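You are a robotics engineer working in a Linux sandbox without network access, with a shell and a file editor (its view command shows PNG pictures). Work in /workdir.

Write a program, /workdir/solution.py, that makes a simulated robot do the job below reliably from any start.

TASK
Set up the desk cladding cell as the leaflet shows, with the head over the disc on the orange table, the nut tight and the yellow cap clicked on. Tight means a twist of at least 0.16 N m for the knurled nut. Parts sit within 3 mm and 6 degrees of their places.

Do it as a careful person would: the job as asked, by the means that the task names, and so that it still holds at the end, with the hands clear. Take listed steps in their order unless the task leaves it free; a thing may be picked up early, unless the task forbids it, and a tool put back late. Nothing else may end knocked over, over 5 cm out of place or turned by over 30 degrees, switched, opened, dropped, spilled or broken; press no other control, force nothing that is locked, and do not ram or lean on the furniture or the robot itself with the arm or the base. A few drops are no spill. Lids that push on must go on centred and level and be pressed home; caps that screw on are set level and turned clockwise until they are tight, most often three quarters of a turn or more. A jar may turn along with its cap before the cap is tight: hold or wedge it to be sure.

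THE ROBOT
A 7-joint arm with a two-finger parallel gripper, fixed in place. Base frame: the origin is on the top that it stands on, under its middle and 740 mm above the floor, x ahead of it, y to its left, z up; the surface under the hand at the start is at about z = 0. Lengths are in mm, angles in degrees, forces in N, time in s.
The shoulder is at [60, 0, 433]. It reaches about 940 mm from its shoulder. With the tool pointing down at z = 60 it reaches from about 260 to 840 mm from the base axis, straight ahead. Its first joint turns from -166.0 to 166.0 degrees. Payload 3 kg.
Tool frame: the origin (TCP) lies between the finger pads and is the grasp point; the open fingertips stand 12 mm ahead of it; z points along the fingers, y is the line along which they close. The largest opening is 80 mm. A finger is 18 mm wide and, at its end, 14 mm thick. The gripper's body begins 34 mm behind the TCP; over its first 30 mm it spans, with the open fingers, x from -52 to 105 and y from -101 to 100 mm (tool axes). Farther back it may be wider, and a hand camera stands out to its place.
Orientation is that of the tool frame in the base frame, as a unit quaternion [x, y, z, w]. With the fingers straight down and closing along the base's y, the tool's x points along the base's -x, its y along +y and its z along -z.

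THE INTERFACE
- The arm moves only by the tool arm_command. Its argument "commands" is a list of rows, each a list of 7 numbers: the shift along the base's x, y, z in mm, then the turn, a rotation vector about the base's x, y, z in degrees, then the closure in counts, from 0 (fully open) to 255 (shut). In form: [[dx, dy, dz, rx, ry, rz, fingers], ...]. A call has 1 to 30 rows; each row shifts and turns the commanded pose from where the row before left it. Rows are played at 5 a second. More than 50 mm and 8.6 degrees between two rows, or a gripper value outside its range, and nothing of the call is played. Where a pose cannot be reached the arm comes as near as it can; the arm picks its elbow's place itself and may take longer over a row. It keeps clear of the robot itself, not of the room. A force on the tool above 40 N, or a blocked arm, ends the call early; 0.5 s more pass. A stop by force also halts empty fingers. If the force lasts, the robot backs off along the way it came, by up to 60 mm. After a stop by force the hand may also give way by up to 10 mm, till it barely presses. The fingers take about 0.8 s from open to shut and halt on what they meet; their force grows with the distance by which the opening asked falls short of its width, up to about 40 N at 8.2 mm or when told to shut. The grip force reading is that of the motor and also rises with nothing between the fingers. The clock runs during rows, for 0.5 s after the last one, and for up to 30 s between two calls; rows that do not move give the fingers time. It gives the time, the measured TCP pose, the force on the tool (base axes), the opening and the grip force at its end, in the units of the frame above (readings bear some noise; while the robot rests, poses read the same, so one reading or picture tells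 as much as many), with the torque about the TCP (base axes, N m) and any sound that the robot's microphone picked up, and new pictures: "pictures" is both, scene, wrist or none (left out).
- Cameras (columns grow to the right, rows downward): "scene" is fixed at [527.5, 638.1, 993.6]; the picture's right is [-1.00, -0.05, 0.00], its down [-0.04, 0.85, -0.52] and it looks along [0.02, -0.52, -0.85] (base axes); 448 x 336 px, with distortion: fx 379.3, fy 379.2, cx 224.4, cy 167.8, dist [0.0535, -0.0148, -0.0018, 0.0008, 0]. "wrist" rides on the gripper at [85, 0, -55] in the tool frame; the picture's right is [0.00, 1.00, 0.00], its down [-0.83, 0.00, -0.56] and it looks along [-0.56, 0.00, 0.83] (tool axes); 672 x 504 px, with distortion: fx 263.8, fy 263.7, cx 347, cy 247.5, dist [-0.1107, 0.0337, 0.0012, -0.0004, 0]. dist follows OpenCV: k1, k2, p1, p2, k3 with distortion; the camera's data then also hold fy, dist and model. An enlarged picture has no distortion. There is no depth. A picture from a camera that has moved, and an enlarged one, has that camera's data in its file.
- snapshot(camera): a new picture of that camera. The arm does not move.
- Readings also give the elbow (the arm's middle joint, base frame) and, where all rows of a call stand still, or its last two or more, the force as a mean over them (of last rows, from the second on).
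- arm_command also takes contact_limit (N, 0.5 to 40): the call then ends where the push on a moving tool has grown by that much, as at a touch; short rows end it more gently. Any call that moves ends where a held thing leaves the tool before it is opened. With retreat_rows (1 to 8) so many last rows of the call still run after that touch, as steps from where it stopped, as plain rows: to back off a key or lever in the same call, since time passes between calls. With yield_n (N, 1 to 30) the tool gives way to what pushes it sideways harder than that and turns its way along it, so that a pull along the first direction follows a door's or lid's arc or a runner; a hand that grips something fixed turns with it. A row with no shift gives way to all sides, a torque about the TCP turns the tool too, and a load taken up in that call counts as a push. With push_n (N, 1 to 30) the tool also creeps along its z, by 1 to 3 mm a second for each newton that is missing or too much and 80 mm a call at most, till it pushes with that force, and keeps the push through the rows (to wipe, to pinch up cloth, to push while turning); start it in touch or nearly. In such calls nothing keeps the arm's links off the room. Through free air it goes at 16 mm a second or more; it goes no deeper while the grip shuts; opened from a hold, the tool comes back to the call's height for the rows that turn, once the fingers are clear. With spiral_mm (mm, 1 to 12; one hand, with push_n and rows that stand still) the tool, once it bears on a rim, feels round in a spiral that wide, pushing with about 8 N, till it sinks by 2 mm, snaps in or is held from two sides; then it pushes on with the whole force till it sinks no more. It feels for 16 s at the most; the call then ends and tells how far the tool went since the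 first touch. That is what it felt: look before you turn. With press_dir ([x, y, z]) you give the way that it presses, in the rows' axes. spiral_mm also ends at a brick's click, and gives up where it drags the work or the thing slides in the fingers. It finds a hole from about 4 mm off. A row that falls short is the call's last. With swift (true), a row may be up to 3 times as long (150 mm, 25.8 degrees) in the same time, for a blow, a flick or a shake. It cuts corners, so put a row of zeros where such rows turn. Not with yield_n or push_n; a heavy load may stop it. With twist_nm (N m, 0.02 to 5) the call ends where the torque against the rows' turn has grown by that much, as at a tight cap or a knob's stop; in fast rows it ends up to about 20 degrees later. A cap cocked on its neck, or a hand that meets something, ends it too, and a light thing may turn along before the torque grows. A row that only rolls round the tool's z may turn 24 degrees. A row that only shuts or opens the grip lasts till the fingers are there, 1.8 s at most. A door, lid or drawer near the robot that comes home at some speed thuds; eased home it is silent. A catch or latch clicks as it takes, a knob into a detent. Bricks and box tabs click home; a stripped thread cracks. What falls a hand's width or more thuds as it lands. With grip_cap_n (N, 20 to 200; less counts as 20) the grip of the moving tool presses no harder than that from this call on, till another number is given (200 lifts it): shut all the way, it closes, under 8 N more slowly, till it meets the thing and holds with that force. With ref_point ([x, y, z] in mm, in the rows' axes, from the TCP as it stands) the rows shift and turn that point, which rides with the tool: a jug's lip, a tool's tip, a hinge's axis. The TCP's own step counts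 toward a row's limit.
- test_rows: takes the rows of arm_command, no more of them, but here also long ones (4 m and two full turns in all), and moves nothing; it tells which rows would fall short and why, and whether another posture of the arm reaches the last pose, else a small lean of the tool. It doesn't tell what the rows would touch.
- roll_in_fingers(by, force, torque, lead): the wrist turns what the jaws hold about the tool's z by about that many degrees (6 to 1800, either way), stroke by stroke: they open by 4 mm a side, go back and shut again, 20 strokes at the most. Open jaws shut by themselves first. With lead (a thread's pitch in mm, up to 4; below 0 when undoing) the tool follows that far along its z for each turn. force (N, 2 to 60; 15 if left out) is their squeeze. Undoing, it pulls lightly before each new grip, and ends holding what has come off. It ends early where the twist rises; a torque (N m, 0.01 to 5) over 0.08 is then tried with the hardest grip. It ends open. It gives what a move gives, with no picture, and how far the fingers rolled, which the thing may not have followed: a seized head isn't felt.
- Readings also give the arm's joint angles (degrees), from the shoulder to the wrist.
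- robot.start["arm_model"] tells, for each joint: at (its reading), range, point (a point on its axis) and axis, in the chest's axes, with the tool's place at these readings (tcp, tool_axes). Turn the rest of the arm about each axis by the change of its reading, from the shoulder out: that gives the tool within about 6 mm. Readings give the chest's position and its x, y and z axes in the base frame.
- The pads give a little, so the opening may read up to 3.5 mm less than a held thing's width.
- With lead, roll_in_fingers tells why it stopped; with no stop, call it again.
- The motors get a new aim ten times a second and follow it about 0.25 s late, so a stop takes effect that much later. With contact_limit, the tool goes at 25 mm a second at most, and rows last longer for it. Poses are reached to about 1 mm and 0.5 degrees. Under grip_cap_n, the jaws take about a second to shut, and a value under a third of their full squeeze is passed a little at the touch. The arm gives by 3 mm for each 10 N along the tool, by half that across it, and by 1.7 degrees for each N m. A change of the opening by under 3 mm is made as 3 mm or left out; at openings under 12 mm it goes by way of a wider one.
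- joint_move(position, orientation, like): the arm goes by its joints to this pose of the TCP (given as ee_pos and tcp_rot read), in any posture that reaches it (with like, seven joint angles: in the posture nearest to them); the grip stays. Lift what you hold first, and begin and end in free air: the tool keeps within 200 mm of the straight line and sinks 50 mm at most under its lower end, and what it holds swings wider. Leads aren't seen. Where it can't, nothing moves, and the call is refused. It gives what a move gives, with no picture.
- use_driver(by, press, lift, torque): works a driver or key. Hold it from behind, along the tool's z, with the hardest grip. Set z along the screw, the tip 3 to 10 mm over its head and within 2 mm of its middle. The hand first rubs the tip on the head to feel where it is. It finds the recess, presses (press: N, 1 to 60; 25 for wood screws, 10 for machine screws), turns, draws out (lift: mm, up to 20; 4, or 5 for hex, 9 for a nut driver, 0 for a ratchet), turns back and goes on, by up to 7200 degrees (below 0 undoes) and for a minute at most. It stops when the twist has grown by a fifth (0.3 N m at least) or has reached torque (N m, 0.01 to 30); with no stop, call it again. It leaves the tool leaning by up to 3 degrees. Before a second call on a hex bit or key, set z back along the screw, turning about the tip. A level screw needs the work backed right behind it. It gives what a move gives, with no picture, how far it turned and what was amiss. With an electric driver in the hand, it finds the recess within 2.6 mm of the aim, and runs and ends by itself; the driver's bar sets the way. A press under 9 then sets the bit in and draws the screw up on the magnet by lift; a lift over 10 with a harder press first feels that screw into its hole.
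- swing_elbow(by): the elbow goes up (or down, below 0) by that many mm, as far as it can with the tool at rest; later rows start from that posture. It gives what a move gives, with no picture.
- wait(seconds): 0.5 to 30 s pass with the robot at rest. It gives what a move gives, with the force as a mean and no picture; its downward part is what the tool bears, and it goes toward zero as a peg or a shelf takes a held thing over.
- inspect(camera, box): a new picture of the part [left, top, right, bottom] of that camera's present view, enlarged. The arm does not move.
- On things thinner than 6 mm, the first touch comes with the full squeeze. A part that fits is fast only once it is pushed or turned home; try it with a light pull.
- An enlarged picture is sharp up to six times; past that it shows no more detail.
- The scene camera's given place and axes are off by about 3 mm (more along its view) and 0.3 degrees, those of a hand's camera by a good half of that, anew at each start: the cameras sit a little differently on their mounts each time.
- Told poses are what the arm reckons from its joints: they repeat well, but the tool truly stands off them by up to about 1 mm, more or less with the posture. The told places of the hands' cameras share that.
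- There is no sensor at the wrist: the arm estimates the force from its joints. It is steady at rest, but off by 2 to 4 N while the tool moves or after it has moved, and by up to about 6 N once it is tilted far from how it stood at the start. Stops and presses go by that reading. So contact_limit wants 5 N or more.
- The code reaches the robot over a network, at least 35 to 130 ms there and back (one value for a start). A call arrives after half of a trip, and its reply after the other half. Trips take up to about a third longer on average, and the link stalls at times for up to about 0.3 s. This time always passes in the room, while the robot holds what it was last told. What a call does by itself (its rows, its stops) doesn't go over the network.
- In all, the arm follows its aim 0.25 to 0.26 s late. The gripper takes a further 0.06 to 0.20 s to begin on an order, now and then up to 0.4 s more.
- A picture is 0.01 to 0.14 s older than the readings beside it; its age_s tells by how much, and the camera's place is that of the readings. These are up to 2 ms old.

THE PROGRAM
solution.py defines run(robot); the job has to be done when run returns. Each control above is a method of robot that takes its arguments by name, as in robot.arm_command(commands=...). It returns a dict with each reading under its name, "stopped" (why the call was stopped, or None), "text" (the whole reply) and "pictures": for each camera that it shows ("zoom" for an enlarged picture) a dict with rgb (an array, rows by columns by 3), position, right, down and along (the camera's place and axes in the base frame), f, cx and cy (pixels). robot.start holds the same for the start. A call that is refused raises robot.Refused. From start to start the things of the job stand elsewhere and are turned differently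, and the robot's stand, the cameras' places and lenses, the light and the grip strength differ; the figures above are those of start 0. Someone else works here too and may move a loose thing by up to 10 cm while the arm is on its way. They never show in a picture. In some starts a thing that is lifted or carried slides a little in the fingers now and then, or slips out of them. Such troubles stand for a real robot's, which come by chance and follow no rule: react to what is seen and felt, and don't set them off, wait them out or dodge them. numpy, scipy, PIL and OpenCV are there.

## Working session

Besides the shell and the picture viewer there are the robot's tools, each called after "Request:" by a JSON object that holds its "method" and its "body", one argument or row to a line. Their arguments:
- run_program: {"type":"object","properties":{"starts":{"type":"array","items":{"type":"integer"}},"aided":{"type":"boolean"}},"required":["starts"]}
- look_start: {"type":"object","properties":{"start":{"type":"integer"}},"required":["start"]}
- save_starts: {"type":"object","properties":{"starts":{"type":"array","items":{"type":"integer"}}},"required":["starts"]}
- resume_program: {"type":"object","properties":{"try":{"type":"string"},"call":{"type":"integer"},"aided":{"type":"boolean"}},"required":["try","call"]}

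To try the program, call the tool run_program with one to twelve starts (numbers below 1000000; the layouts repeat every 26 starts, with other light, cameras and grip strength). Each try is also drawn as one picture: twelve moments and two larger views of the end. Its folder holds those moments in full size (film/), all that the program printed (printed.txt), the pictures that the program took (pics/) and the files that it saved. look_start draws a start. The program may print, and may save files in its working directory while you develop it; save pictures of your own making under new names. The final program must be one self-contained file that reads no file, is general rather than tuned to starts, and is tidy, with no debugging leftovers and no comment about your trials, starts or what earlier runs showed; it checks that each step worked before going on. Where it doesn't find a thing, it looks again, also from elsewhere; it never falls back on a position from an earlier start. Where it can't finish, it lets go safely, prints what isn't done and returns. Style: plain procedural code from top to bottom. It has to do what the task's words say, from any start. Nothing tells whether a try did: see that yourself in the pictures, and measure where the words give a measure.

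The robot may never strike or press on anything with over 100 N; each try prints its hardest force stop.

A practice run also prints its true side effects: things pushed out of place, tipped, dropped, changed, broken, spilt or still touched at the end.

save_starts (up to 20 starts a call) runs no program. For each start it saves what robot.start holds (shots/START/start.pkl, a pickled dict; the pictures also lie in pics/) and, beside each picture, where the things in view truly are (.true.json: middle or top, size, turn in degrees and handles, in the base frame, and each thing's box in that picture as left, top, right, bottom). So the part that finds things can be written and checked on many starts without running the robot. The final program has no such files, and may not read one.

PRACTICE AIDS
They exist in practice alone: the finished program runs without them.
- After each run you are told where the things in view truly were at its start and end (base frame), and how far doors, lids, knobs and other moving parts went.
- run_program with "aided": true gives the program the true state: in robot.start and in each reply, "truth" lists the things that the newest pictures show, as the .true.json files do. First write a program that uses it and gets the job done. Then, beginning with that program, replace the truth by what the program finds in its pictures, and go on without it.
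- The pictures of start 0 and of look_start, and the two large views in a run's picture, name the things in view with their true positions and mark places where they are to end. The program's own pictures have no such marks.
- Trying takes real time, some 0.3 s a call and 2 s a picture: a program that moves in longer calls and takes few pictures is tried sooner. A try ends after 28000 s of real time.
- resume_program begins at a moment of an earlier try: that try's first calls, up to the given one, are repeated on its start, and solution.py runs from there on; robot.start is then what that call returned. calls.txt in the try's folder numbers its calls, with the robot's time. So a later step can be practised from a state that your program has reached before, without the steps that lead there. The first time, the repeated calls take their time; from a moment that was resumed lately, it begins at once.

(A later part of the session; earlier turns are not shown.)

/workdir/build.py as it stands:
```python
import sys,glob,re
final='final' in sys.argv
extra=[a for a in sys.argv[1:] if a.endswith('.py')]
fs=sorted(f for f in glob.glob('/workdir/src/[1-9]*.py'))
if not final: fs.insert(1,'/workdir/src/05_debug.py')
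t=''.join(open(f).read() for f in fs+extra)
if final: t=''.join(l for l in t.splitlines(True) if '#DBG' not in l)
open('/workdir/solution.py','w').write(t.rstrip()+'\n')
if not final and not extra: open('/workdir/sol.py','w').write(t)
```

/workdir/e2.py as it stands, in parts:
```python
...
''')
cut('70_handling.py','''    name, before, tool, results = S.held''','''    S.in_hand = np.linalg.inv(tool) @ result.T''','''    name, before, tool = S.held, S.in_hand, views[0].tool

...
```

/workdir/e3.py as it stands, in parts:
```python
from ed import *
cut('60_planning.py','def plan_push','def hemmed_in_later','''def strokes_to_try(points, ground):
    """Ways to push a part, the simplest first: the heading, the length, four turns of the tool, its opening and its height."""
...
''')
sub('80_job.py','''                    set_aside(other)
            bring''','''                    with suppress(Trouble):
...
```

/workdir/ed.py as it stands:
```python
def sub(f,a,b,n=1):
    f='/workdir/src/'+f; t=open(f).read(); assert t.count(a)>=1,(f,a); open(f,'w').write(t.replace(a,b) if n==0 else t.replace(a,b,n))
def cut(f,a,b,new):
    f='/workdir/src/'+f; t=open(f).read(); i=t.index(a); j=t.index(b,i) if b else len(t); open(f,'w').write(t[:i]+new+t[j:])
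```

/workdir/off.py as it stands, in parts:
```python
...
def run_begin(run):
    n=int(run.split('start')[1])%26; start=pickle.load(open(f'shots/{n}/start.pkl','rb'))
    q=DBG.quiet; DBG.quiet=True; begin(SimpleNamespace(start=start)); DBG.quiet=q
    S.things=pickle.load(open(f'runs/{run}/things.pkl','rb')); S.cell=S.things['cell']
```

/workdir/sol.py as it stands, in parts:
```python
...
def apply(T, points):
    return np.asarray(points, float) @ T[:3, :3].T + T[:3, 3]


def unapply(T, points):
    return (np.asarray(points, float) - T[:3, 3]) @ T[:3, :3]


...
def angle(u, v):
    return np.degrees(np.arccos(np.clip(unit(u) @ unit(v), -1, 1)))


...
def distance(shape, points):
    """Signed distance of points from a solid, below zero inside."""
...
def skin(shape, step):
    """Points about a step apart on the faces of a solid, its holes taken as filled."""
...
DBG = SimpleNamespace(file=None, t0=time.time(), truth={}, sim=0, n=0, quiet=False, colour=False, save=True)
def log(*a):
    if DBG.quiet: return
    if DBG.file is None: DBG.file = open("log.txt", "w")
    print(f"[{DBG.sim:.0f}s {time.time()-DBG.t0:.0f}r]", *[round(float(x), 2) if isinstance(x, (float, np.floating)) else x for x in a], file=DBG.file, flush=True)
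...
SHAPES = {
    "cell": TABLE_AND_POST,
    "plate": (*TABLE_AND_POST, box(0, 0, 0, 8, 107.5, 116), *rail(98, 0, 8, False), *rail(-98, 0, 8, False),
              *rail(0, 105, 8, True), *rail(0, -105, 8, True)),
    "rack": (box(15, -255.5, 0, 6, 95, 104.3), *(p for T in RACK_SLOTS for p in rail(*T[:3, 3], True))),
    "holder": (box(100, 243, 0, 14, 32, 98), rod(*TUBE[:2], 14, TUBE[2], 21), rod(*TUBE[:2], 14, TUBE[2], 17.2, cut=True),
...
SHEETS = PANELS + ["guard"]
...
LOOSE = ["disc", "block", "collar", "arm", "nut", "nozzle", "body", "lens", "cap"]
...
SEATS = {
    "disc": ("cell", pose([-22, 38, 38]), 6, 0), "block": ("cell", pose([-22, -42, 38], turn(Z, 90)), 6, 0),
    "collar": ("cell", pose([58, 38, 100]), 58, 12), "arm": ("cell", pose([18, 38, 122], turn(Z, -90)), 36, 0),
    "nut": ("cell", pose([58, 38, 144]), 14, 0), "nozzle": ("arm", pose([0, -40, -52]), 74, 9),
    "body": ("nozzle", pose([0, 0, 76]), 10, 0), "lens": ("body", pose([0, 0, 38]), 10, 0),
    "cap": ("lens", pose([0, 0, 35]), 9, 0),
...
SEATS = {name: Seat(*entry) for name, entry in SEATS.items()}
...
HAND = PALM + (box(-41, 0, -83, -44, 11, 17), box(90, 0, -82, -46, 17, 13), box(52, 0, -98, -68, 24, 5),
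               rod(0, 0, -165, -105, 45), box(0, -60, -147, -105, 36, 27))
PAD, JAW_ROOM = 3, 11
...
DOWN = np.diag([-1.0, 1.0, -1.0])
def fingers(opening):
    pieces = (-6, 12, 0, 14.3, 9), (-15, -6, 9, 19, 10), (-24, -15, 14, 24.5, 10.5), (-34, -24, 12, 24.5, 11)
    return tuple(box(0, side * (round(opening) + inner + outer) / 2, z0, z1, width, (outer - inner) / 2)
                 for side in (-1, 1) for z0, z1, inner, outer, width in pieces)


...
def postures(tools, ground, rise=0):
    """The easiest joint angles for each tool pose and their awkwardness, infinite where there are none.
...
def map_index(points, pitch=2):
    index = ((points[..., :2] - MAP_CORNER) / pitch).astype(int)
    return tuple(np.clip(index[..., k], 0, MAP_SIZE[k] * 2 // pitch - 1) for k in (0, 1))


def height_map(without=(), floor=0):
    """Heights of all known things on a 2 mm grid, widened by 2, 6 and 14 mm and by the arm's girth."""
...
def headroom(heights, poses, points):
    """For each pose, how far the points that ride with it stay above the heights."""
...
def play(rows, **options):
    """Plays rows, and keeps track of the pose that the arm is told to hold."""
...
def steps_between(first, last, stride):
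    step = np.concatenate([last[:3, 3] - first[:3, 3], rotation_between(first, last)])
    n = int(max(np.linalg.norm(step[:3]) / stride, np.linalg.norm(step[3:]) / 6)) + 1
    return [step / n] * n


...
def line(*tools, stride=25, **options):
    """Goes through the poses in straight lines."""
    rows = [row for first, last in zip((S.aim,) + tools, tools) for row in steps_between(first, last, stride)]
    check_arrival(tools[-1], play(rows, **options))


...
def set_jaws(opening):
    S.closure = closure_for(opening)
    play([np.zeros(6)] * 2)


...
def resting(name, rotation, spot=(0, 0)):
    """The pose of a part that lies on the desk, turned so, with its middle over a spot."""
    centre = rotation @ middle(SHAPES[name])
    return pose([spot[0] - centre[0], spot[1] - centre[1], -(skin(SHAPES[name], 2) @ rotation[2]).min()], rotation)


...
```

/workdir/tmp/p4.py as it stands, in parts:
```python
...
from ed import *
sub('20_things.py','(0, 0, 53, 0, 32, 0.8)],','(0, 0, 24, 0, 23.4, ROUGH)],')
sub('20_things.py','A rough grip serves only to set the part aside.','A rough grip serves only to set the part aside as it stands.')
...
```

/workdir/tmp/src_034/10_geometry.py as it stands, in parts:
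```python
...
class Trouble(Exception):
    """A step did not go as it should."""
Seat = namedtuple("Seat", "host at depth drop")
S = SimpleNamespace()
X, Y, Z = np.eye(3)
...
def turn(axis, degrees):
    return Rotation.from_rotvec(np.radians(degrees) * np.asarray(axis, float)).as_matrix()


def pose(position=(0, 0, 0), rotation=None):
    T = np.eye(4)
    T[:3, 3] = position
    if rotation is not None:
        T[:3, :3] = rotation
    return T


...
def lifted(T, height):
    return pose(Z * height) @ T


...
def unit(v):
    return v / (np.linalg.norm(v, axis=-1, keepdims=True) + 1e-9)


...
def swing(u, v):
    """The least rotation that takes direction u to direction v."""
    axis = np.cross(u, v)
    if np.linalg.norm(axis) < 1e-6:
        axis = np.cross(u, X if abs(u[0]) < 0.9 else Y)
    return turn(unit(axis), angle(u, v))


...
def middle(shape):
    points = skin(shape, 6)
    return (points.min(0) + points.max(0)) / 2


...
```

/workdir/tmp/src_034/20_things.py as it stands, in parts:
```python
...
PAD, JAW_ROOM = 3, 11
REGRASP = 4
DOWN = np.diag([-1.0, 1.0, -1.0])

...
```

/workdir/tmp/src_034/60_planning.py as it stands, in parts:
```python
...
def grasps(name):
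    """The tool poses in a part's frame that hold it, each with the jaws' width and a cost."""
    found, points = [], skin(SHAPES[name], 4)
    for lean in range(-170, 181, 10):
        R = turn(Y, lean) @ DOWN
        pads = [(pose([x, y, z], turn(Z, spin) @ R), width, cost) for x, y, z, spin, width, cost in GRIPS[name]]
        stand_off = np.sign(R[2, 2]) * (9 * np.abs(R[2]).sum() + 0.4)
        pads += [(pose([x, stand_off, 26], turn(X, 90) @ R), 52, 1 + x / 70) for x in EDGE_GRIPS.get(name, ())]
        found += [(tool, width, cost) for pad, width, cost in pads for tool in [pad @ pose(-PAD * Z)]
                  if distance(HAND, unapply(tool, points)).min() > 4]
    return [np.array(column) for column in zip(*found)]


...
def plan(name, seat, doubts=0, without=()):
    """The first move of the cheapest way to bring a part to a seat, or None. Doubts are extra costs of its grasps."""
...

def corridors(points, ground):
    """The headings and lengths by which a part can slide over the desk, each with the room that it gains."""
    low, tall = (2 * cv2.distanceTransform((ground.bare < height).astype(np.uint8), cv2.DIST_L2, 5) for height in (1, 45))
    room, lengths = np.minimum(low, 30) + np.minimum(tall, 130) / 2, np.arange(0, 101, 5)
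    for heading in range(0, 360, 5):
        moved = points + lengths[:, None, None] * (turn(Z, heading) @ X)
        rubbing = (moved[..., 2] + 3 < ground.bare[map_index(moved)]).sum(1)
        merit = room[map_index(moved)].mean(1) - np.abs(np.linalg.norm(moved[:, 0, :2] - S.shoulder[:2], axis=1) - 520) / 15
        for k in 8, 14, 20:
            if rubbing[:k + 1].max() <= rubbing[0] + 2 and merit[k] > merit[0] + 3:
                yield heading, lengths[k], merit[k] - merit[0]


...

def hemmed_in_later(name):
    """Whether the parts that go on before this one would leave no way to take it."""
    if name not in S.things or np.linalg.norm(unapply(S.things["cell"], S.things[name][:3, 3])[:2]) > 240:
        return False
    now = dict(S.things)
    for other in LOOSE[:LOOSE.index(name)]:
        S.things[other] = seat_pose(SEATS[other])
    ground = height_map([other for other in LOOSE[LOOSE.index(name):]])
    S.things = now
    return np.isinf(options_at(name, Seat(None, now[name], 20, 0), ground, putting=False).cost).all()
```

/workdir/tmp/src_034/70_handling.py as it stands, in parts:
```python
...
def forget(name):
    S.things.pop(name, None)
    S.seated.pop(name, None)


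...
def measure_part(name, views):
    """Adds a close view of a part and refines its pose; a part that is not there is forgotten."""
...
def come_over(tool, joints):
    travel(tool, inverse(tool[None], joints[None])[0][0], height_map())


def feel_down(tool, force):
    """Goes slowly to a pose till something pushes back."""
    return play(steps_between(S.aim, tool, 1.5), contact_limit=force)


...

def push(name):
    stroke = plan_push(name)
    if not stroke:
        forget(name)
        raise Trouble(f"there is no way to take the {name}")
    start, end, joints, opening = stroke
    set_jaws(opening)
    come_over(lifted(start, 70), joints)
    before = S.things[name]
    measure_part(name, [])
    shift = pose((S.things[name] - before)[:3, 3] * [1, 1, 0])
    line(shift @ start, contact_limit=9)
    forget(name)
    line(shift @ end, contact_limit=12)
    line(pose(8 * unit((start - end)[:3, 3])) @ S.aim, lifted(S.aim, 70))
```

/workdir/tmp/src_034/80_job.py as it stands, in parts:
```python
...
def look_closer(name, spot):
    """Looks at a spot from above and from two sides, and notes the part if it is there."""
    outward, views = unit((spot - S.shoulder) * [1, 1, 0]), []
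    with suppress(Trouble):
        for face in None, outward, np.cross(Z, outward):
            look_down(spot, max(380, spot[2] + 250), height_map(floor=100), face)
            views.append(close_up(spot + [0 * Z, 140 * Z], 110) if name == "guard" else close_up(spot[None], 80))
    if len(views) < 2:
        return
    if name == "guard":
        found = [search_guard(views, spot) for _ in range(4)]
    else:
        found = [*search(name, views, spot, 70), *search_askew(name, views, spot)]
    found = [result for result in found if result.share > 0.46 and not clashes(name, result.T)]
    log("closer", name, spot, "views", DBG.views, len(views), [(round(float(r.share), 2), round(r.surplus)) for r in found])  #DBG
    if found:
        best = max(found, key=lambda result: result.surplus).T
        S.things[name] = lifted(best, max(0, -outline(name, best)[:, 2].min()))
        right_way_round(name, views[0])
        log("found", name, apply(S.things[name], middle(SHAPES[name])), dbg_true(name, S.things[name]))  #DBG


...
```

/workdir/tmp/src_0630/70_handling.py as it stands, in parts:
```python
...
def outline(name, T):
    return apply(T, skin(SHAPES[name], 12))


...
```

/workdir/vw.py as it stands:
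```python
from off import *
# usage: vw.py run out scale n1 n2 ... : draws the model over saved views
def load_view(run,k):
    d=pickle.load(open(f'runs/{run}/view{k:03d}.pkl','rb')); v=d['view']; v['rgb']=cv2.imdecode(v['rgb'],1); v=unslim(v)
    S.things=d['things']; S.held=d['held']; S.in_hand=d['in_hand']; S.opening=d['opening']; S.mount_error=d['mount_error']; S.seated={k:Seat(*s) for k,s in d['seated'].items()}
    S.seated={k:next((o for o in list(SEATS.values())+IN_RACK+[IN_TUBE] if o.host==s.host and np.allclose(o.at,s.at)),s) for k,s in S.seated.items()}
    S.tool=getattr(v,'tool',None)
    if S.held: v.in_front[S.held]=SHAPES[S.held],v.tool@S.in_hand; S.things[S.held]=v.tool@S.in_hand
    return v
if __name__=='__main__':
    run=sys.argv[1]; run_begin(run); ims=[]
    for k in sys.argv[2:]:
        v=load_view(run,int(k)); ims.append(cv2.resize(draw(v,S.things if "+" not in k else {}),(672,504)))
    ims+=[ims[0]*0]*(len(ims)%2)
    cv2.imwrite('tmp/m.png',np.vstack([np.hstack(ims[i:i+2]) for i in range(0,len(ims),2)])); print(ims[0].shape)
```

```bash
cd /workdir && cat res.py; cat off.py; grep -n "" runs/036_start118/calls.txt | sed -n '505,560p' | cut -c1-170; cat t33.py; python3 t33.py '03[2-6]_*' 2>&1 | tail -40
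```

```text
# usage: res.py RUN VIEW 'code' : builds solution.py that goes on from the state saved with that view
import sys,pickle,base64,subprocess,re,os,textwrap,numpy as np
run,k,code=sys.argv[1],int(sys.argv[2]),sys.argv[3]
d=pickle.load(open(f'runs/{run}/view{k:03d}.pkl','rb')); d.pop('view')
st=pickle.load(open(f"shots/{int(run.split('start')[1])%26}/start.pkl",'rb')); st={a:b for a,b in st.items() if a!='truth'}
for p in st['pictures'].values(): p['rgb']=np.asarray(p['rgb']).shape
scene=None
for j in range(k,0,-1):
    v=pickle.load(open(f'runs/{run}/view{j:03d}.pkl','rb'))['view']
    if v.get('slack'): scene=v['T']; break
if os.path.exists(f'tmp/{run}_scene.npy'): scene=np.load(f'tmp/{run}_scene.npy')
def plain(x):
    return {a:plain(b) for a,b in x.items()} if isinstance(x,dict) else [plain(a) for a in x] if isinstance(x,(list,tuple)) else x.tolist() if hasattr(x,'tolist') else x
open('tmp/extra.py','w').write(f'''

def run(robot):
    d, st, scene = {plain(d)!r}, {plain(st)!r}, {plain(scene)!r}
    for p in st["pictures"].values(): p["rgb"] = np.zeros(p["rgb"], np.uint8)
    begin(SimpleNamespace(start=st)); S.robot = robot; note(robot.wait(seconds=0.5)); S.aim = S.tool
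    S.closure = closure_for(S.opening); S.cameras["scene"].T = np.array(scene)
    S.things = {{k: np.array(T) for k, T in d["things"].items()}}; S.cell = S.things["cell"]; S.tour = []; S.mount_error = np.array(d["mount_error"])
    S.seated = {{k: next(o for o in list(SEATS.values()) + IN_RACK + [IN_TUBE] if o.host == s[0] and np.allclose(o.at, s[1])) for k, s in d["seated"].items()}}
    try:
{textwrap.indent(code,' '*8)}
    except Trouble as trouble:
        print("Gave up:", trouble)
    withdraw()
    dbg_final()
''')
subprocess.run(['python3','build.py','tmp/extra.py'])
t=None
for l in open(f'runs/{run}/log.txt'):
    if re.search(rf'\bview {k}$',l.strip()): t=int(re.match(r'\[(\d+)s',l)[1])
print([l.strip() for l in open(f'runs/{run}/calls.txt') if re.match(r'\d+ [\d.]+ s',l) and abs(float(l.split()[1])-t)<1.2])
import glob, json, pickle, time, sys
import sol
from sol import *
NAMES={'workpiece disc':'disc','small die block':'block','height collar':'collar','head arm':'arm','knurled nut':'nut','powder nozzle':'nozzle','head body':'body','lens barrel':'lens','yellow dust cap':'cap','gold spatter guard':'guard','leaflet':'leaflet'}
DBG.file=sys.stdout; DBG.save=False
def unslim(d):
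    v=SimpleNamespace(**d); v.soft=cv2.GaussianBlur(v.rgb.astype(np.float32)+20,(0,0),0.8); v.level=np.percentile(v.soft.mean(2),75); v.mask=None; v.slack=getattr(v,"slack",0); return v
def truth(n):
    out={}
    for cam in 'scene','wrist':
        j=json.load(open(f'shots/{n}/pics/000_{cam}.true.json'))
        for t in (j['things'] if isinstance(j,dict) else j):
            if t['name'] in NAMES: out[NAMES[t['name']]]=t
    return out
def load(n):
    d=pickle.load(open(sorted(glob.glob(f'runs/00[678]_start{n}/data.pkl'))[-1],'rb'))
    start=pickle.load(open(f'shots/{n}/start.pkl','rb'))
    q=DBG.quiet; DBG.quiet=True; begin(SimpleNamespace(start=start)); DBG.quiet=q
    return SimpleNamespace(C=d['C'],first=unslim(d['first']),calib=[unslim(v) for v in d['calib']],survey=[unslim(v) for v in d['survey']],truth=truth(n))
def draw(view,items,scale=1):
    im=cv2.resize(view.rgb[...,::-1].copy(),None,fx=scale,fy=scale,interpolation=cv2.INTER_CUBIC)
    for name,T in items.items():
        if name=='stand': continue
        P,_=edges_in_view(view,name,T)
        for u,v in np.round((project(view,apply(T,P))+.5)*scale-.5).astype(int): im[v,u]=(0,255,0); im[min(v+1,im.shape[0]-1),u]=(255,0,255)
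    return im
STARTS=[0,1,2,3,4,5,7,8,9,10,12,15,17]
def prep(n):
    d=load(n); S.things['cell']=d.C
    r=fit('cell',d.C,d.calib,[20,20,.3,.3,.3,5],12,mount_doubt=2.5); C=r.T; S.mount_error=r.mount_error
    C=pose([*C[:2,3],0],turn(Z,np.degrees(np.arctan2(C[1,0],C[0,0]))))
    for k in 'cell','plate','rack','holder': S.things[k]=C
    for k,T in zip(['guard']+PANELS,RACK_SLOTS): S.things[k]=C@T
    for v in d.survey+[d.first]: v.T=v.told@nudge(S.mount_error)
    d.C=C; return d
def true_pose(name,t):
    R=turn(Z,t['yaw'])@turn(X,t['tilt'])
    return pose(np.array(t['centre'])-R@middle(SHAPES[name]),R)

def run_view(run,k,opening=80):
    f=glob.glob(f'runs/{run}/pics/{k:03d}_*.json')[0]; j=json.load(open(f)); j['rgb']=cv2.imread(f[:-4]+'png')[...,::-1]
    S.opening=opening; return make_view(j,'scene' not in f)
def run_begin(run):
    n=int(run.split('start')[1])%26; start=pickle.load(open(f'shots/{n}/start.pkl','rb'))
    q=DBG.quiet; DBG.quiet=True; begin(SimpleNamespace(start=start)); DBG.quiet=q
    S.things=pickle.load(open(f'runs/{run}/things.pkl','rb')); S.cell=S.things['cell']
505:505 1062.1 s joint_move
506:506 1062.2 s inspect
507:507 1093.0 s arm_command
508:508 1094.7 s joint_move
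509:509 1094.8 s inspect
510:510 1096.3 s joint_move
511:511 1096.4 s inspect
512:512 1098.7 s joint_move
513:513 1098.8 s inspect
514:514 1101.3 s joint_move
515:515 1101.4 s inspect
516:516 1132.2 s arm_command
517:517 1133.9 s joint_move
518:518 1134.0 s inspect
519:519 1136.2 s joint_move
520:520 1136.3 s inspect
521:521 1138.7 s joint_move
522:522 1138.8 s inspect
523:523 1141.4 s joint_move
524:524 1141.5 s inspect
525:525 1172.3 s arm_command
526:526 1174.8 s joint_move
527:527 1174.9 s inspect
528:528 1177.8 s joint_move
529:529 1177.9 s inspect
530:530 1180.3 s joint_move
531:531 1180.4 s inspect
532:532 1183.0 s joint_move
533:533 1183.1 s inspect
534:534 1213.9 s arm_command
535:535 1215.5 s joint_move
536:536 1215.6 s inspect
537:537 1217.8 s joint_move
538:538 1218.0 s inspect
539:539 1220.2 s joint_move
540:540 1220.3 s inspect
541:541 1222.9 s joint_move
542:542 1223.0 s inspect
543:543 1247.8 s arm_command
544:544 1249.9 s joint_move
545:545 1250.0 s inspect
546:546 1252.2 s joint_move
547:547 1252.3 s inspect
548:548 1254.5 s joint_move
549:549 1254.7 s inspect
550:550 1257.1 s joint_move
551:551 1257.2 s inspect
552:552 1287.7 s arm_command
553:553 1292.8 s joint_move
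554:554 1293.0 s inspect
555:555 1296.7 s arm_command
556:556 1299.1 s arm_command
557:557 1300.7 s arm_command
558:558 1301.9 s joint_move
559:559 1302.9 s joint_move
560:560 1304.9 s joint_move
import glob,re,sys,numpy as np
for f in sorted(sum((glob.glob(f'/workdir/runs/{p}/log.txt') for p in sys.argv[1:]),[])):
    g=None; last=[]
    for l in open(f):
        m=re.match(r'\[(\d+)s \d+r\]\s+(.*)',l)
        if not m: continue
        t,s=int(m[1]),m[2]
        if s.startswith('. '):
            p=np.array(re.match(r'\. \[(.*?)\]',s)[1].split(','),float); last.append((t,p,re.search(r'op (\S+)',s)[1],'left the tool' in s))
        if s.startswith('grip '): g=last[-1]; n=len(last)
        if 'slipped in' in s and g:
            print(f.split('/')[-2],s.split()[2],'dt',t-g[0],'calls',len(last)-n,'from',g[1].round(),'prev',last[-2][1].round(),'now',last[-1][1].round(),'op',last[-1][2],last[-1][3])
032_start101 body dt 1 calls 1 from [458. 317.  38.] prev [458. 317.  38.] now [458. 317.  78.] op 28.6 True
032_start103 guard dt 2 calls 1 from [427. -32.  43.] prev [427. -32.  43.] now [426. -32.  79.] op 0.0 True
032_start104 lens dt 3 calls 2 from [662.  84.  33.] prev [662.  83.  73.] now [662.  83. 118.] op 0.0 True
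032_start107 block dt 3 calls 2 from [667. -84.  21.] prev [666. -84.  61.] now [ 627. -142.  104.] op 0.0 True
032_start109 collar dt 3 calls 2 from [418. 655.  20.] prev [418. 655.  60.] now [418. 655. 105.] op 0.0 True
036_start112 nozzle dt 5 calls 3 from [662. -28.  28.] prev [661. -28. 112.] now [662. -28. 159.] op 0.0 True
036_start112 arm dt 3 calls 2 from [700. 201.  16.] prev [698. 201.  56.] now [690. 236.  59.] op 0.0 True
036_start112 arm dt 4 calls 3 from [703. 249.  16.] prev [702. 250.  99.] now [650. 196. 173.] op 0.0 True
036_start118 arm dt 3 calls 2 from [769. 258.  16.] prev [768. 258.  55.] now [768. 258. 101.] op 0.0 True
036_start118 arm dt 1 calls 1 from [768. 257.  16.] prev [768. 257.  16.] now [769. 257.  56.] op 11.4 True
036_start118 guard dt 18 calls 3 from [ 295. -192.   41.] prev [ 326. -222.  137.] now [ 458. -140.  216.] op 0.0 True
036_start123 nut dt 2 calls 2 from [161. 597.  15.] prev [161. 597.  55.] now [205. 576.  77.] op 0.0 True
036_start125 arm dt 4 calls 2 from [ 750. -381.   24.] prev [ 749. -381.   64.] now [ 621. -413.  175.] op 0.0 True
036_start130 arm dt 2 calls 1 from [660. 292.  16.] prev [660. 292.  16.] now [661. 292.  56.] op 0.0 True
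```

```bash
cd /workdir && python3 res.py 036_start118 146 '
S.held=None; S.things.pop("guard",None)
look_closer("guard", np.array([570,-80,25.]))
T=S.things["guard"]; c=apply(T,middle(SHAPES["guard"])); log("guard",c,T[:3,0])
way=-S.cell[:3,1]
spot=(c+65*way+8*S.cell[:3,0])*[1,1,0]
ground=height_map(["guard"])
tools=np.array([pose(spot+Z*16, turn(Z,yaw)@DOWN) for yaw in range(0,360,5)])
set_jaws(0)
h=headroom(ground.wide,tools,skin(HAND,7)); j,e=postures(tools,ground,70); k=np.argmin(e+100*(h<5)); log(h.round(),e.round(1),k)
come_over(lifted(tools[k],70),j[k])
line(lifted(tools[k],4))
feel_down(lifted(tools[k],-6),6)
log("touch",S.tool[:3,3],S.force)
play(steps_between(S.aim,pose(100*way)@S.aim,10),push_n=6)
log("end",S.tool[:3,3],S.force)
play(steps_between(S.aim,lifted(S.aim,70),15))
'
```

```text
['505 1062.1 s joint_move', '506 1062.2 s inspect']
```

Request:
{"method": "resume_program", "body": {
  "try": "036_start118",
  "call": 506,
  "aided": true
}}

```text
start 118: the program ran to its end; ended at 1091 s after 17 calls; force stops 1, the hardest at 40 N; side effects: none; picture: runs/037_start118/film.png
truly, at the start (base frame, mm): workpiece disc middle [582.0, 191.0, 9.0], turned -104.0 degrees; small die block middle [509.0, -122.0, 12.0], turned -32.0 degrees; height collar middle [672.0, 285.0, 11.0], turned 124.0 degrees; head arm middle [788.0, 280.0, 11.0], turned -41.0 degrees; powder nozzle middle [556.0, 330.0, 43.0], turned -89.0 degrees; head body middle [607.0, 394.0, 24.0], turned 173.0 degrees; lens barrel middle [840.0, 235.0, 22.0], turned 119.0 degrees; green screen panel middle [242.0, -218.0, 69.0], turned -45.0 degrees; green screen panel middle [202.0, -257.0, 69.0], turned -45.0 degrees; green screen panel middle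 [281.0, -178.0, 69.0], turned -45.0 degrees; gold spatter guard middle [321.0, -138.0, 32.0], turned -45.0 degrees; knurled nut middle [396.0, 217.0, 8.0], turned -65.0 degrees; yellow dust cap middle [573.0, 100.0, 8.0], turned 95.0 degrees
truly, at the end (base frame, mm): workpiece disc middle [442.0, 36.0, 47.0], turned -40.0 degrees; small die block middle [386.0, -21.0, 50.0], turned 45.0 degrees; height collar middle [499.0, -21.0, 111.0], turned 149.0 degrees; head arm middle [471.0, 7.0, 132.0], turned -135.0 degrees; powder nozzle middle [443.0, 35.0, 111.0], turned 153.0 degrees; head body middle [442.0, 35.0, 168.0], turned 146.0 degrees; lens barrel middle [441.0, 35.0, 204.0], turned -82.0 degrees; green screen panel middle [498.0, -73.0, 71.0], turned -135.0 degrees; green screen panel middle [357.0, -81.0, 71.0], turned -45.0 degrees; green screen panel middle [506.0, 67.0, 71.0], turned -45.0 degrees; gold spatter guard middle [572.0, -78.0, 2.0], turned 49.0 degrees; knurled nut middle [499.0, -21.0, 152.0], turned -88.0 degrees; yellow dust cap middle [441.0, 36.0, 226.0], turned -62.0 degrees
Gave up: the arm stopped 12 mm short: the force on the tool passed its limit at 40 N (the readings are from after the stop); the commanded pose is now the measured one
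```

```bash
cd /workdir && python3 lg.py '037_start118' '.' -v | cut -c1-400 | tail -32; python3 vw.py 036_start118 144 145 146 143
```

```text
0 view 1
0 view 2
1063 . [594.5 -161.0 331.7] F [-0.6 0.7 0.2] op 0.0 17.7 q [-20 14 1 114 9 63 -70]
1063 travel 0 0 to [616.22 -32.61 304.64] q [2. 16. -2. 115. -12. 61. -38.]
1066 . [616.6 -32.3 305.0] F [-0.4 -2.5 0.3] op 0.0 17.4 q [2 16 -2 115 -13 61 -38]
1066 view 3
1066 travel 0 0 to [503.02 -58.3 338.11] q [-7. -13. -0. 151. -5. 34. -3.]
1068 . [502.7 -58.4 338.1] F [0.5 -0.7 -1.2] op 0.0 17.6 q [-7 -13 0 151 -5 34 -3]
1068 view 4
1068 travel 0 0 to [636.54 -4.02 325.49] q [4. 20. -2. 106. -10. 70. 55.]
1071 . [636.5 -3.8 325.8] F [-1.6 -0.4 0.4] op 0.0 17.8 q [5 20 -2 106 -10 70 55]
1071 view 5
1071 cand guard [572.98 -76.07 10.12] [571.86 -77.99 0.42] normal [-0.03 0.03 -1.] 0.77 280
1071 cand guard [572.3 -76.58 10.05] [571.86 -77.99 0.42] normal [0.03 -0.03 1.] 0.77 280
1071 cand guard [571.74 -76.52 10.31] [571.86 -77.99 0.42] normal [-0.03 0.03 -1.] 0.77 280
1071 cand guard [572.49 -76.78 9.79] [571.86 -77.99 0.42] normal [0.03 -0.03 1.] 0.77 280
1071 closer guard [570. -80. 25.] views 5 3 [(0.77 280) (0.77 280) (0.77 280) (0.77 280)]
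1071 found guard [571.86 -77.99 3.1] TRUE-EST [0.1 -0. -1.1] tilt 90/87.6
1071 guard [571.86 -77.99 3.1] [0.66 0.75 -0.]
1078 . [636.4 -4.1 325.6] F [-1.5 -0.5 0.3] op 0.0 17.1 q [5 20 -2 106 -10 70 55]
1078 [-108. -108. -108. -108. -108. -108. -108. -108. -90. -82. -82. -82. -82. -82. -82. -82. -82. -82. -82. -82. -82. -82. -82. -72. -72. -72. -72. -72. -72. -72. -72. -82. -82. -82. -90. -90.
0.2 0.2 0.2 0.2 0.2 0.2 0.2 0.2 0.2 0.2 0.2 0.2 0.2 0.2 0.2 0.2 0.2 0.2] 14
1078 travel 0 1 to [531.63 -129.67 86.] q [6. 35. -15. 133. 35. 15. -111.]
1083 . [532.0 -129.8 130.6] F [1.4 1.9 -0.2] op 0.0 17.2 q [10 28 -20 136 30 20 -107]
1084 . [531.6 -129.3 98.0] F [0.0 -0.1 1.2] op 0.0 17.6 q [6 33 -16 134 33 17 -109] stopped: the force on the tool passed its limit at 40 N (the readings are from after the stop)
1084 travel 1 0 to [429.8 59.61 404.64] q [15. -26. 0. 149. -17. 63. -66.]
1086 . [531.6 -129.4 143.0] F [-1.9 -0.6 -2.3] op 0.0 17.3 q [10 26 -22 136 27 22 -105]
1087 . [510.9 21.5 275.0] F [0.0 -0.7 -0.7] op 0.0 17.0 q [15 1 -13 143 6 42 -86]
1089 . [429.5 59.6 404.4] F [-0.9 0.3 -1.1] op 0.0 17.4 q [15 -26 0 149 -17 62 -66]
1090 . [429.7 59.7 404.5] F [-0.4 0.1 -1.3] op 0.0 17.2 q [15 -26 0 149 -17 62 -66]
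1091 . [429.7 59.7 404.5] F [-0.4 0.0 -1.2] op 0.0 17.2 q [15 -26 0 149 -17 62 -66]
1091 FINAL disc [0.1 0.1 0.8] tilt 0; block [0.6 -0.2 0.8] tilt 0; collar [0.5 -0.4 0.8] tilt 1; arm [0.8 -0.6 -0.2] tilt 1; nut [0.4 -0.3 1.3] tilt 0; nozzle [1.1 -0.9 -1.2] tilt 1; body [0.2 -0.8 -1
(504, 672, 3)
```

View /workdir/tmp/m.png

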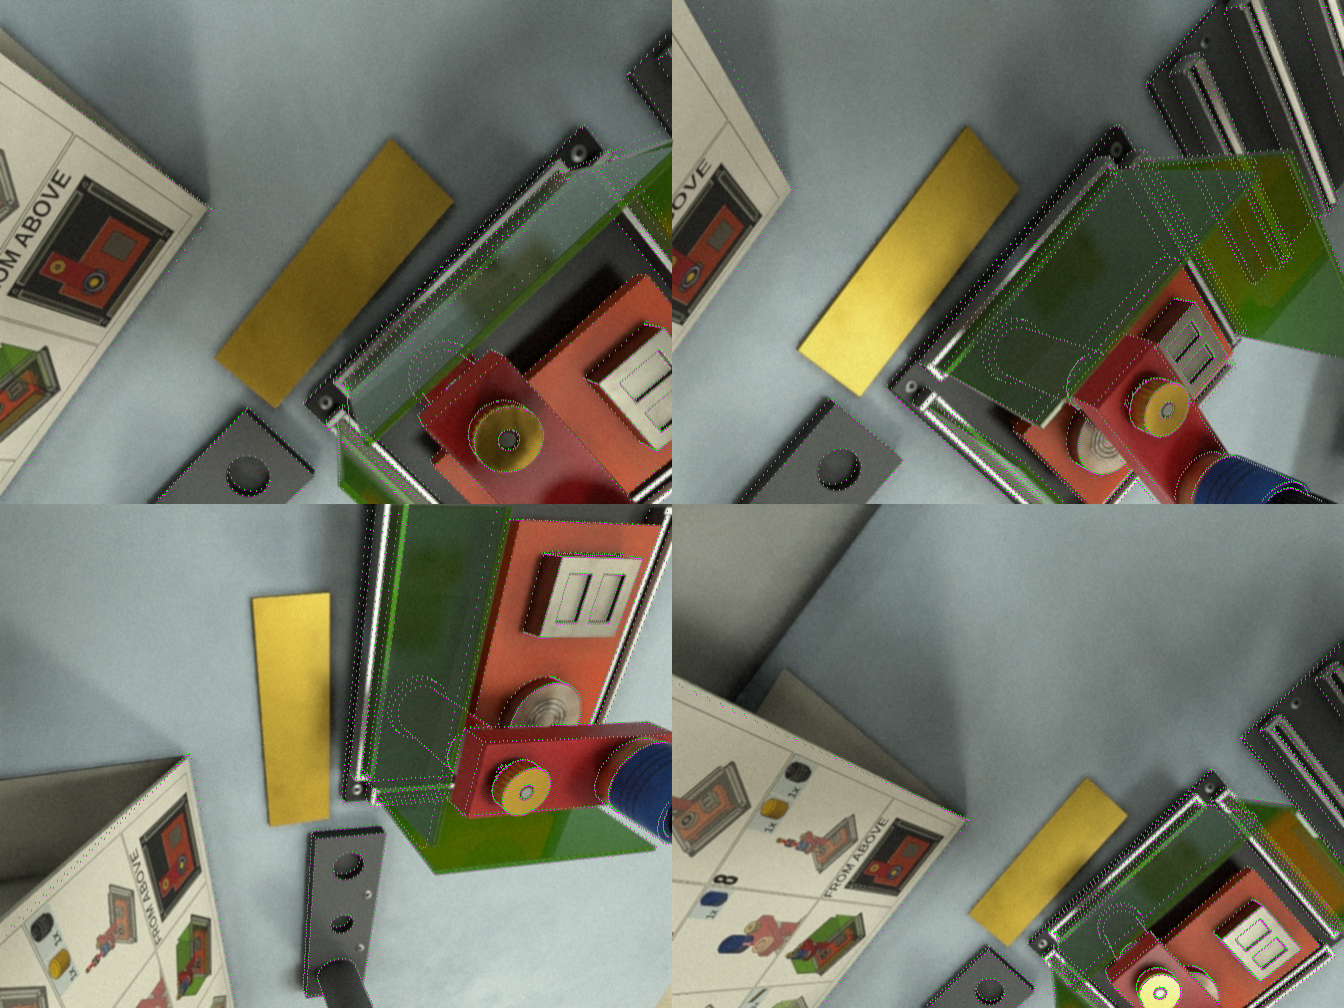

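```bash
cd /workdir && python3 build.py >/dev/null && python3 -c "
from off import *
print({n:len(grasps(n)[0]) for n in LOOSE+SHEETS})" && cat > tmp/e1.py <<'EOF'
from ed import *
sub('60_planning.py','''                  if distance(HAND, unapply(tool, points)).min() > 4]''','''                  if distance(HAND, unapply(tool, points)).min() > 4
                  and distance(SHAPES[name], apply(tool, skin(fingers(width + JAW_ROOM), 4))).min() > 0]''')
EOF
PYTHONPATH=. python3 tmp/e1.py && python3 build.py && python3 -c "
from off import *
print({n:len(grasps(n)[0]) for n in LOOSE+SHEETS})
H,W,C=grasps('arm'); print([round(angle(-Z,h[:3,2])) for h in H[W<10]])"; python3 lg.py 036_start112 'view|push|found' 200:300 | head -20;  python3 lg.py 036_start112 '.' -v 225:240 | cut -c1-220 | head -30;
```

```text
{'disc': 236, 'block': 620, 'collar': 180, 'arm': 589, 'nut': 360, 'nozzle': 98, 'body': 84, 'lens': 99, 'cap': 360, 'panel 1': 381, 'panel 2': 381, 'panel 3': 381, 'guard': 477}
{'disc': 236, 'block': 620, 'collar': 180, 'arm': 525, 'nut': 360, 'nozzle': 98, 'body': 84, 'lens': 99, 'cap': 360, 'panel 1': 381, 'panel 2': 381, 'panel 3': 381, 'guard': 477}
[170, 170, 10, 10, 10, 10, 170, 170]
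== 036_start112
208 view 43
208 push nozzle [677.6 39.48 58.89] [722.9 47.47 58.89] tight [10. 40. 90. -0.26 -19. -21.67 78. 26.3] [0.46 0.33]
230 view 44
245 view 45
248 view 46
255 view 47
256 view 48
259 view 49
261 view 50
293 view 51
295 view 52
298 view 53
298 closer nozzle [708.68 67.38 20.] views 53 3 [(0.71 209) (0.71 212) (0.7 209)]
298 found nozzle [693.2 51.66 43.07] TRUE-EST [0.8 0.3 -0.1] tilt 180/179.8
298 push nozzle [711.85 97.5 49.02] [675.6 -2.11 49.02] tight [250. 100. 270. -11.71 8.72 7.77 0. 34.] [0.04 0.05]
== 036_start112
225 . [604.3 85.2 187.2] F [3.0 -0.2 -2.4] op 77.5 0.0 q [8 24 1 128 3 27 -54]
225 travel 0 3 to [677.6 39.48 128.89] q [-26. 43. 30. 119. 31. 5. -133.]
227 . [677.6 40.2 264.0] F [2.2 -0.3 -0.8] op 77.5 0.1 q [-29 23 32 124 30 19 -124]
228 . [677.4 39.8 218.7] F [1.4 -1.5 -0.7] op 77.5 0.2 q [-28 30 32 124 29 13 -126]
229 . [677.8 40.2 174.2] F [0.1 -1.8 -2.3] op 77.5 0.0 q [-28 37 32 122 28 9 -128]
230 . [677.7 39.8 128.7] F [0.4 -0.5 -3.4] op 77.5 0.1 q [-28 44 32 120 27 5 -130]
230 view 44
230 cocked -0.0 [0.01 -0. -0.]
230 part nozzle share 0.67 0.68 moved [0.33 -0.24 -0.57] [0.26 -0.13 -0.01]
234 . [678.0 39.6 59.4] F [0.9 -0.5 -0.9] op 77.5 0.0 q [-27 55 31 114 24 0 -132]
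236 . [710.4 45.7 59.3] F [0.1 -1.5 -2.2] op 77.5 0.2 q [-22 56 27 107 25 5 -131] stopped in row 2: the force on the tool passed its limit at 40 N (the readings are from after the stop)
236 truth powder nozzle [694.0 52.0 43.0] yaw -139.0 tilt 180
236 TROUBLE the arm stopped 13 mm short: stopped in row 2: the force on the tool passed its limit at 40 N (the readings are from after the stop)
238 . [710.0 46.2 139.0] F [0.8 0.0 -2.5] op 77.5 0.0 q [-23 44 27 114 26 10 -126]
239 . [710.1 46.1 138.8] F [0.7 -0.2 -2.4] op 77.5 0.1 q [-23 44 27 113 26 10 -126]
239 travel 1 0 to [580. -39.6 404.] q [-3. -1. -6. 124. 18. 61. 72.]
240 . [710.5 46.3 183.6] F [1.1 -0.3 -0.5] op 77.5 0.1 q [-23 38 28 116 25 13 -124]
```

```bash
cd /workdir && cat > tmp/e1.py <<'EOF'
from ed import *
sub('60_planning.py','4))).min() > 0]','4))).min() > -0.5]')
cut('60_planning.py','def corridors(','def hemmed_in_later','''def on_its_edge(name):
    """Whether the part is the arm and stands on a long edge. The jaws can't lay it flat from there; it has to be tipped."""
    return name == "arm" and abs(S.things[name][2, 2]) < 0.5


def corridors(name, ground):
    """The headings and lengths by which a part can be pushed over the desk, each with what that gains; the best first."""
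    low, tall = (2 * cv2.distanceTransform((ground.bare < height).astype(np.uint8), cv2.DIST_L2, 5) for height in (1, 45))
    room, lengths, found = np.minimum(low, 30) + np.minimum(tall, 130) / 2, np.arange(0, 101, 5), []
    points = apply(S.things[name], skin(SHAPES[name], 5))
    for heading in range(0, 360, 5):
        way = turn(Z, heading) @ X
        moved = points + lengths[:, None, None] * way
        rubbing = (moved[..., 2] + 3 < ground.bare[map_index(moved)]).sum(1)
        merit = room[map_index(moved)].mean(1) - np.abs(np.linalg.norm(moved[:, 0, :2] - S.shoulder[:2], axis=1) - 520) / 15
        merit[8] += 100 * (on_its_edge(name) and abs(way @ S.things[name][:3, 2]) > 0.98)
        found += [(heading, lengths[k], merit[k] - merit[0]) for k in (8, 14, 20)
                  if rubbing[:k + 1].max() <= rubbing[0] + 2 and merit[k] > merit[0] + 3]
    return sorted(found, key=lambda corridor: -corridor[2])


def strokes_to_try(name, height, ground):
    """Ways to push a part, the simplest first: the heading, the length, four turns of the tool, its opening and its height."""
    plain = product(corridors(name, ground), range(0, 360, 90), [0], range(-25, 26, 5), (-0.1, 0.1), (0, 78),
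                    [min(3.5, 0.35 * height)])
    strokes = np.array([(*way, *rest) for way, *rest in plain]).reshape(-1, 9)
    varied = strokes + S.chance.normal(size=strokes.shape) * [0, 0, 0, 0, 7, 10, 12, 0, 0]
    varied[:, 8] += S.chance.random(len(varied)) ** 2 * 0.6 * height
    strokes = np.concatenate([strokes, varied])
    strokes[strokes[:, 2] > 60, 8] = 0.7 * height
    costs = np.abs(strokes[:, 4:]) @ [1 / 3, 1 / 5, 1 / 3, 1 / 40, 1] - strokes[:, 2]
    return np.delete(strokes[costs.argsort()], 2, 1)


def plan_push(name):
    """A stroke of the fingers that pushes a part into the open, or None. A stroke that is to tip it rises as it goes."""
    ground, crowded, hand = height_map([name]), height_map(), skin(HAND, 9)
    points, centre = apply(S.things[name], skin(SHAPES[name], 5)), apply(S.things[name], middle(SHAPES[name]))
    foot, height = points[:, 2].min(), np.ptp(points[:, 2])
    for margins, stroke in product((("tight", "wide"), ("bare", "tight")), strokes_to_try(name, height, ground)):
        heading, length, spin, skew, lean, askew, opening, tip = stroke
        way, R = turn(Z, heading) @ X, turn(Z, heading + spin + skew) @ turn(Y, lean) @ turn(X, askew) @ DOWN
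        jaws = skin(fingers(opening), 4)
        finger = jaws[(jaws[:, 1] * R[2, 1] <= 0) | (opening == 0)] @ R.T
        low = finger[finger[:, 2] - finger[:, 2].min() <= max(height - tip, 0)]
        front = low[low @ way > (low @ way).max() - 3].mean(0)
        rear = centre + way * (((points - centre) @ way).min() - 3)
        tools = np.tile(pose([*(rear - front)[:2], max(foot, 0) + tip - finger[:, 2].min()], R), (25, 1, 1))
        tools[:, :3, 3] += np.linspace(-4, length + 2, 25)[:, None] * (way + 0.25 * Z * (tip == 0.7 * height))
        checks = product(((crowded, tools[:1]), (ground, tools)), zip(margins, (jaws, hand)))
        if all(headroom(getattr(heights, margin), poses, solid).min() > 0.6 * min(tip, 3.3)
               for (heights, poses), (margin, solid) in checks):
            joints, effort = postures(tools[[0, -1]], ground, 70)
            if effort.max() < 6 and np.abs(joints[0] - joints[1]).max() < 1:
                log("push", name, tools[0, :3, 3], tools[-1, :3, 3], margins, stroke, effort)  #DBG
                return Stroke(tools[0], tools[-1], joints[0], opening, False)


def plan_drag(name):
    """A stroke by which the shut fingertips, pressed on a sheet that lies flat, drag it into the open, or None."""
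    ground, tips, T = height_map([name]), skin(fingers(0), 4), S.things[name]
    starts, costs = [], []
    for x, lean, yaw in product((-70, -35, 0, 35, 70), range(-30, 31, 10), range(0, 360, 15)):
        R = turn(Z, yaw) @ turn(Y, lean) @ DOWN
        lowest = tips[tips @ R[2] < (tips @ R[2]).min() + 0.1].mean(0)
        starts.append(pose(apply(T, middle(SHAPES[name]) + x * X) + 2 * Z - R @ lowest, R))
        costs.append(abs(lean) / 20 + abs(x) / 70)
    starts, hand = np.array(starts)[np.argsort(costs)], np.concatenate([skin(HAND, 9), tips + [0, 0, -3]])
    for heading, length, _ in corridors(name, ground):
        shift, clear = length * turn(Z, heading) @ X, starts
        for share in np.linspace(0, 1, 11):
            clear = clear[headroom(ground.wide, pose(share * shift) @ clear, hand) > 2] if len(clear) else clear
        for start in clear[:20]:
            joints, effort = postures(np.array([start, pose(shift) @ start]), ground, 70)
            if effort.max() < 4 and np.abs(joints[0] - joints[1]).max() < 1:
                log("drag", name, start[:3, 3], shift, "lean", angle(-Z, start[:3, 2]), effort)  #DBG
                return Stroke(start, pose(shift) @ start, joints[0], 0, True)


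''')
sub('10_geometry.py','''S = SimpleNamespace()''','''Stroke = namedtuple("Stroke", "start end joints opening drags")
S = SimpleNamespace()''')
cut('70_handling.py','def push(name):',None,'''def push(name):
    flat = name in SHEETS and abs(S.things[name][2, 1]) > 0.98
    stroke = flat and plan_drag(name) or plan_push(name)
    if not stroke:
        forget(name)
        raise Trouble(f"there is no way to take the {name}")
    set_jaws(stroke.opening)
    come_over(lifted(stroke.start, 70), stroke.joints)
    before = S.things[name]
    measure_part(name, [])
    start, end = pose((S.things[name] - before)[:3, 3] * [1, 1, 0]) @ np.array([stroke.start, stroke.end])
    forget(name)
    if stroke.drags:
        line(lifted(start, 5), contact_limit=9)
        feel_down(lifted(start, -5), 6)
        play(steps_between(start, end, 10), push_n=6, press_dir=[0, 0, -1])
    else:
        line(start, contact_limit=9)
        line(end, contact_limit=12)
        line(pose(8 * unit((start - end)[:3, 3])) @ S.aim)
    line(lifted(S.aim, 70))
''')
sub('80_job.py','''        S.things[name] = lifted(best, max(0, -outline(name, best)[:, 2].min()))
''','''        if name == "guard" and outline(name, best)[:, 2].max() < 7:
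            best = resting(name, swing(best[:3, 1] * np.sign(best[2, 1]), Z) @ best[:3, :3], apply(best, middle(SHAPES[name])))
        S.things[name] = lifted(best, max(0, -outline(name, best)[:, 2].min()))
''')
EOF
PYTHONPATH=. python3 tmp/e1.py && python3 build.py && cat > t63.py <<'EOF'
from vw import *
run=sys.argv[1]; run_begin(run); v=load_view(run,int(sys.argv[2])); S.held=None; name=sys.argv[3]; S.joints=v.joints
if len(sys.argv)>4: S.things[name]=eval(sys.argv[4])
print(apply(S.things[name],middle(SHAPES[name])),S.things[name][:3,2])
t=time.time(); print(plan(name,SEATS[name]) is not None, time.time()-t)
if name=='guard': t=time.time(); print(plan_drag(name) is not None, time.time()-t)
t=time.time(); print(plan_push(name) is not None, time.time()-t)
EOF
python3 t63.py 036_start118 146 guard 'resting("guard",turn(Z,49)@turn(X,90),(572,-78))'; python3 t63.py 036_start112 43 nozzle; python3 lg.py 036_start112 'view|push|found' 730:870 | head -20
```

```text
[572.   -78.     1.88] [ 0.75 -0.66  0.  ]
False 14.605894565582275
[0s 15r] drag guard [568.92 -74.92  18.23] [-17.36 -98.48   0.  ] lean 20.0 [0.03 0.01]
True 0.3990163803100586
False 12.256619453430176
[671.3   45.86  43.58] [-0.  0. -1.]
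False 10.100654602050781
[0s 15r] push nozzle [638.85  14.72  42.16] [671.38  47.25  42.16] ('tight', 'wide') [ 45.    40.    90.    -0.87  -4.15 -17.35   0.    25.32] [0.18 0.14]
True 5.233519077301025
== 036_start112
733 view 114
736 view 115
739 view 116
739 closer arm [657.4 195.72 20.] views 116 3 [(0.76 235) (0.65 151) (0.65 151) (0.76 231) (0.76 230) (0.61 123) (0.57 86)]
739 found arm [665.52 225.95 22.02] TRUE-EST [0.5 0. -0.] tilt 90/90.0
739 push arm [683.52 187.31 15.52] [638.73 283.38 15.52] tight [115. 100. 0. 0. 0. 0.1 0. 3.5] [0. 0.]
773 view 117
791 view 118
793 view 119
800 view 120
802 view 121
805 view 122
807 view 123
825 view 124
828 view 125
831 view 126
831 closer arm [671.4 301.72 20.] views 126 3 [(0.75 213) (0.73 196) (0.74 208) (0.7 176) (0.7 176)]
831 found arm [627.09 301.49 22.4] TRUE-EST [-0.1 -0.5 -0.4] tilt 90/91.4
865 view 127
```

```bash
cd /workdir && cat > tmp/e1.py <<'EOF'
from ed import *
sub('60_planning.py','''    """Ways to push a part, the simplest first: the heading, the length, four turns of the tool, its opening and its height."""''',
'''    """Ways to push a part, the simplest first: a corridor, four turns of the tool, its opening and its height."""''')
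sub('60_planning.py','merit[8] += 100 * (','merit[8] += 2 * TIPPING * (')
sub('60_planning.py','strokes[strokes[:, 2] > 60, 8]','strokes[strokes[:, 2] > TIPPING, 8]')
sub('60_planning.py','np.delete(strokes[costs.argsort()], 2, 1)','strokes[costs.argsort()]')
sub('60_planning.py','heading, length, spin, skew, lean, askew, opening, tip = stroke','heading, length, gain, spin, skew, lean, askew, opening, tip = stroke')
sub('60_planning.py','(tip == 0.7 * height)','(gain > TIPPING)')
sub('20_things.py','REGRASP = 4\n','REGRASP, TIPPING = 4, 100\n')
EOF
PYTHONPATH=. python3 tmp/e1.py && python3 build.py && python3 res.py 036_start118 146 '
S.held=None; S.things.pop("guard",None)
look_closer("guard", np.array([570,-80,25.]))
bring("guard", SEATS["guard"])
'
```

```text
['505 1062.1 s joint_move', '506 1062.2 s inspect']
```

Request:
{"method": "resume_program", "body": {
  "try": "036_start118",
  "call": 506,
  "aided": true
}}

```text
start 118: the program ran to its end; ended at 1515 s after 202 calls; force stops 0; side effects: none; picture: runs/038_start118/film.png
truly, at the start (base frame, mm): workpiece disc middle [582.0, 191.0, 9.0], turned -104.0 degrees; small die block middle [509.0, -122.0, 12.0], turned -32.0 degrees; height collar middle [672.0, 285.0, 11.0], turned 124.0 degrees; head arm middle [788.0, 280.0, 11.0], turned -41.0 degrees; powder nozzle middle [556.0, 330.0, 43.0], turned -89.0 degrees; head body middle [607.0, 394.0, 24.0], turned 173.0 degrees; lens barrel middle [840.0, 235.0, 22.0], turned 119.0 degrees; green screen panel middle [242.0, -218.0, 69.0], turned -45.0 degrees; green screen panel middle [202.0, -257.0, 69.0], turned -45.0 degrees; green screen panel middle [281.0, -178.0, 69.0], turned -45.0 degrees; gold spatter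 guard middle [321.0, -138.0, 32.0], turned -45.0 degrees; knurled nut middle [396.0, 217.0, 8.0], turned -65.0 degrees; yellow dust cap middle [573.0, 100.0, 8.0], turned 95.0 degrees
truly, at the end (base frame, mm): workpiece disc middle [442.0, 36.0, 47.0], turned -40.0 degrees; small die block middle [386.0, -21.0, 50.0], turned 45.0 degrees; height collar middle [499.0, -21.0, 111.0], turned 149.0 degrees; head arm middle [471.0, 7.0, 132.0], turned -135.0 degrees; powder nozzle middle [443.0, 35.0, 111.0], turned 153.0 degrees; head body middle [442.0, 35.0, 168.0], turned 146.0 degrees; lens barrel middle [441.0, 35.0, 204.0], turned -82.0 degrees; green screen panel middle [498.0, -73.0, 71.0], turned -135.0 degrees; green screen panel middle [357.0, -81.0, 71.0], turned -45.0 degrees; green screen panel middle [506.0, 67.0, 71.0], turned -45.0 degrees; gold spatter guard middle [363.0, 63.0, 34.0], turned 45.0 degrees; knurled nut middle [499.0, -21.0, 152.0], turned -88.0 degrees; yellow dust cap middle [441.0, 36.0, 226.0], turned -62.0 degrees
```

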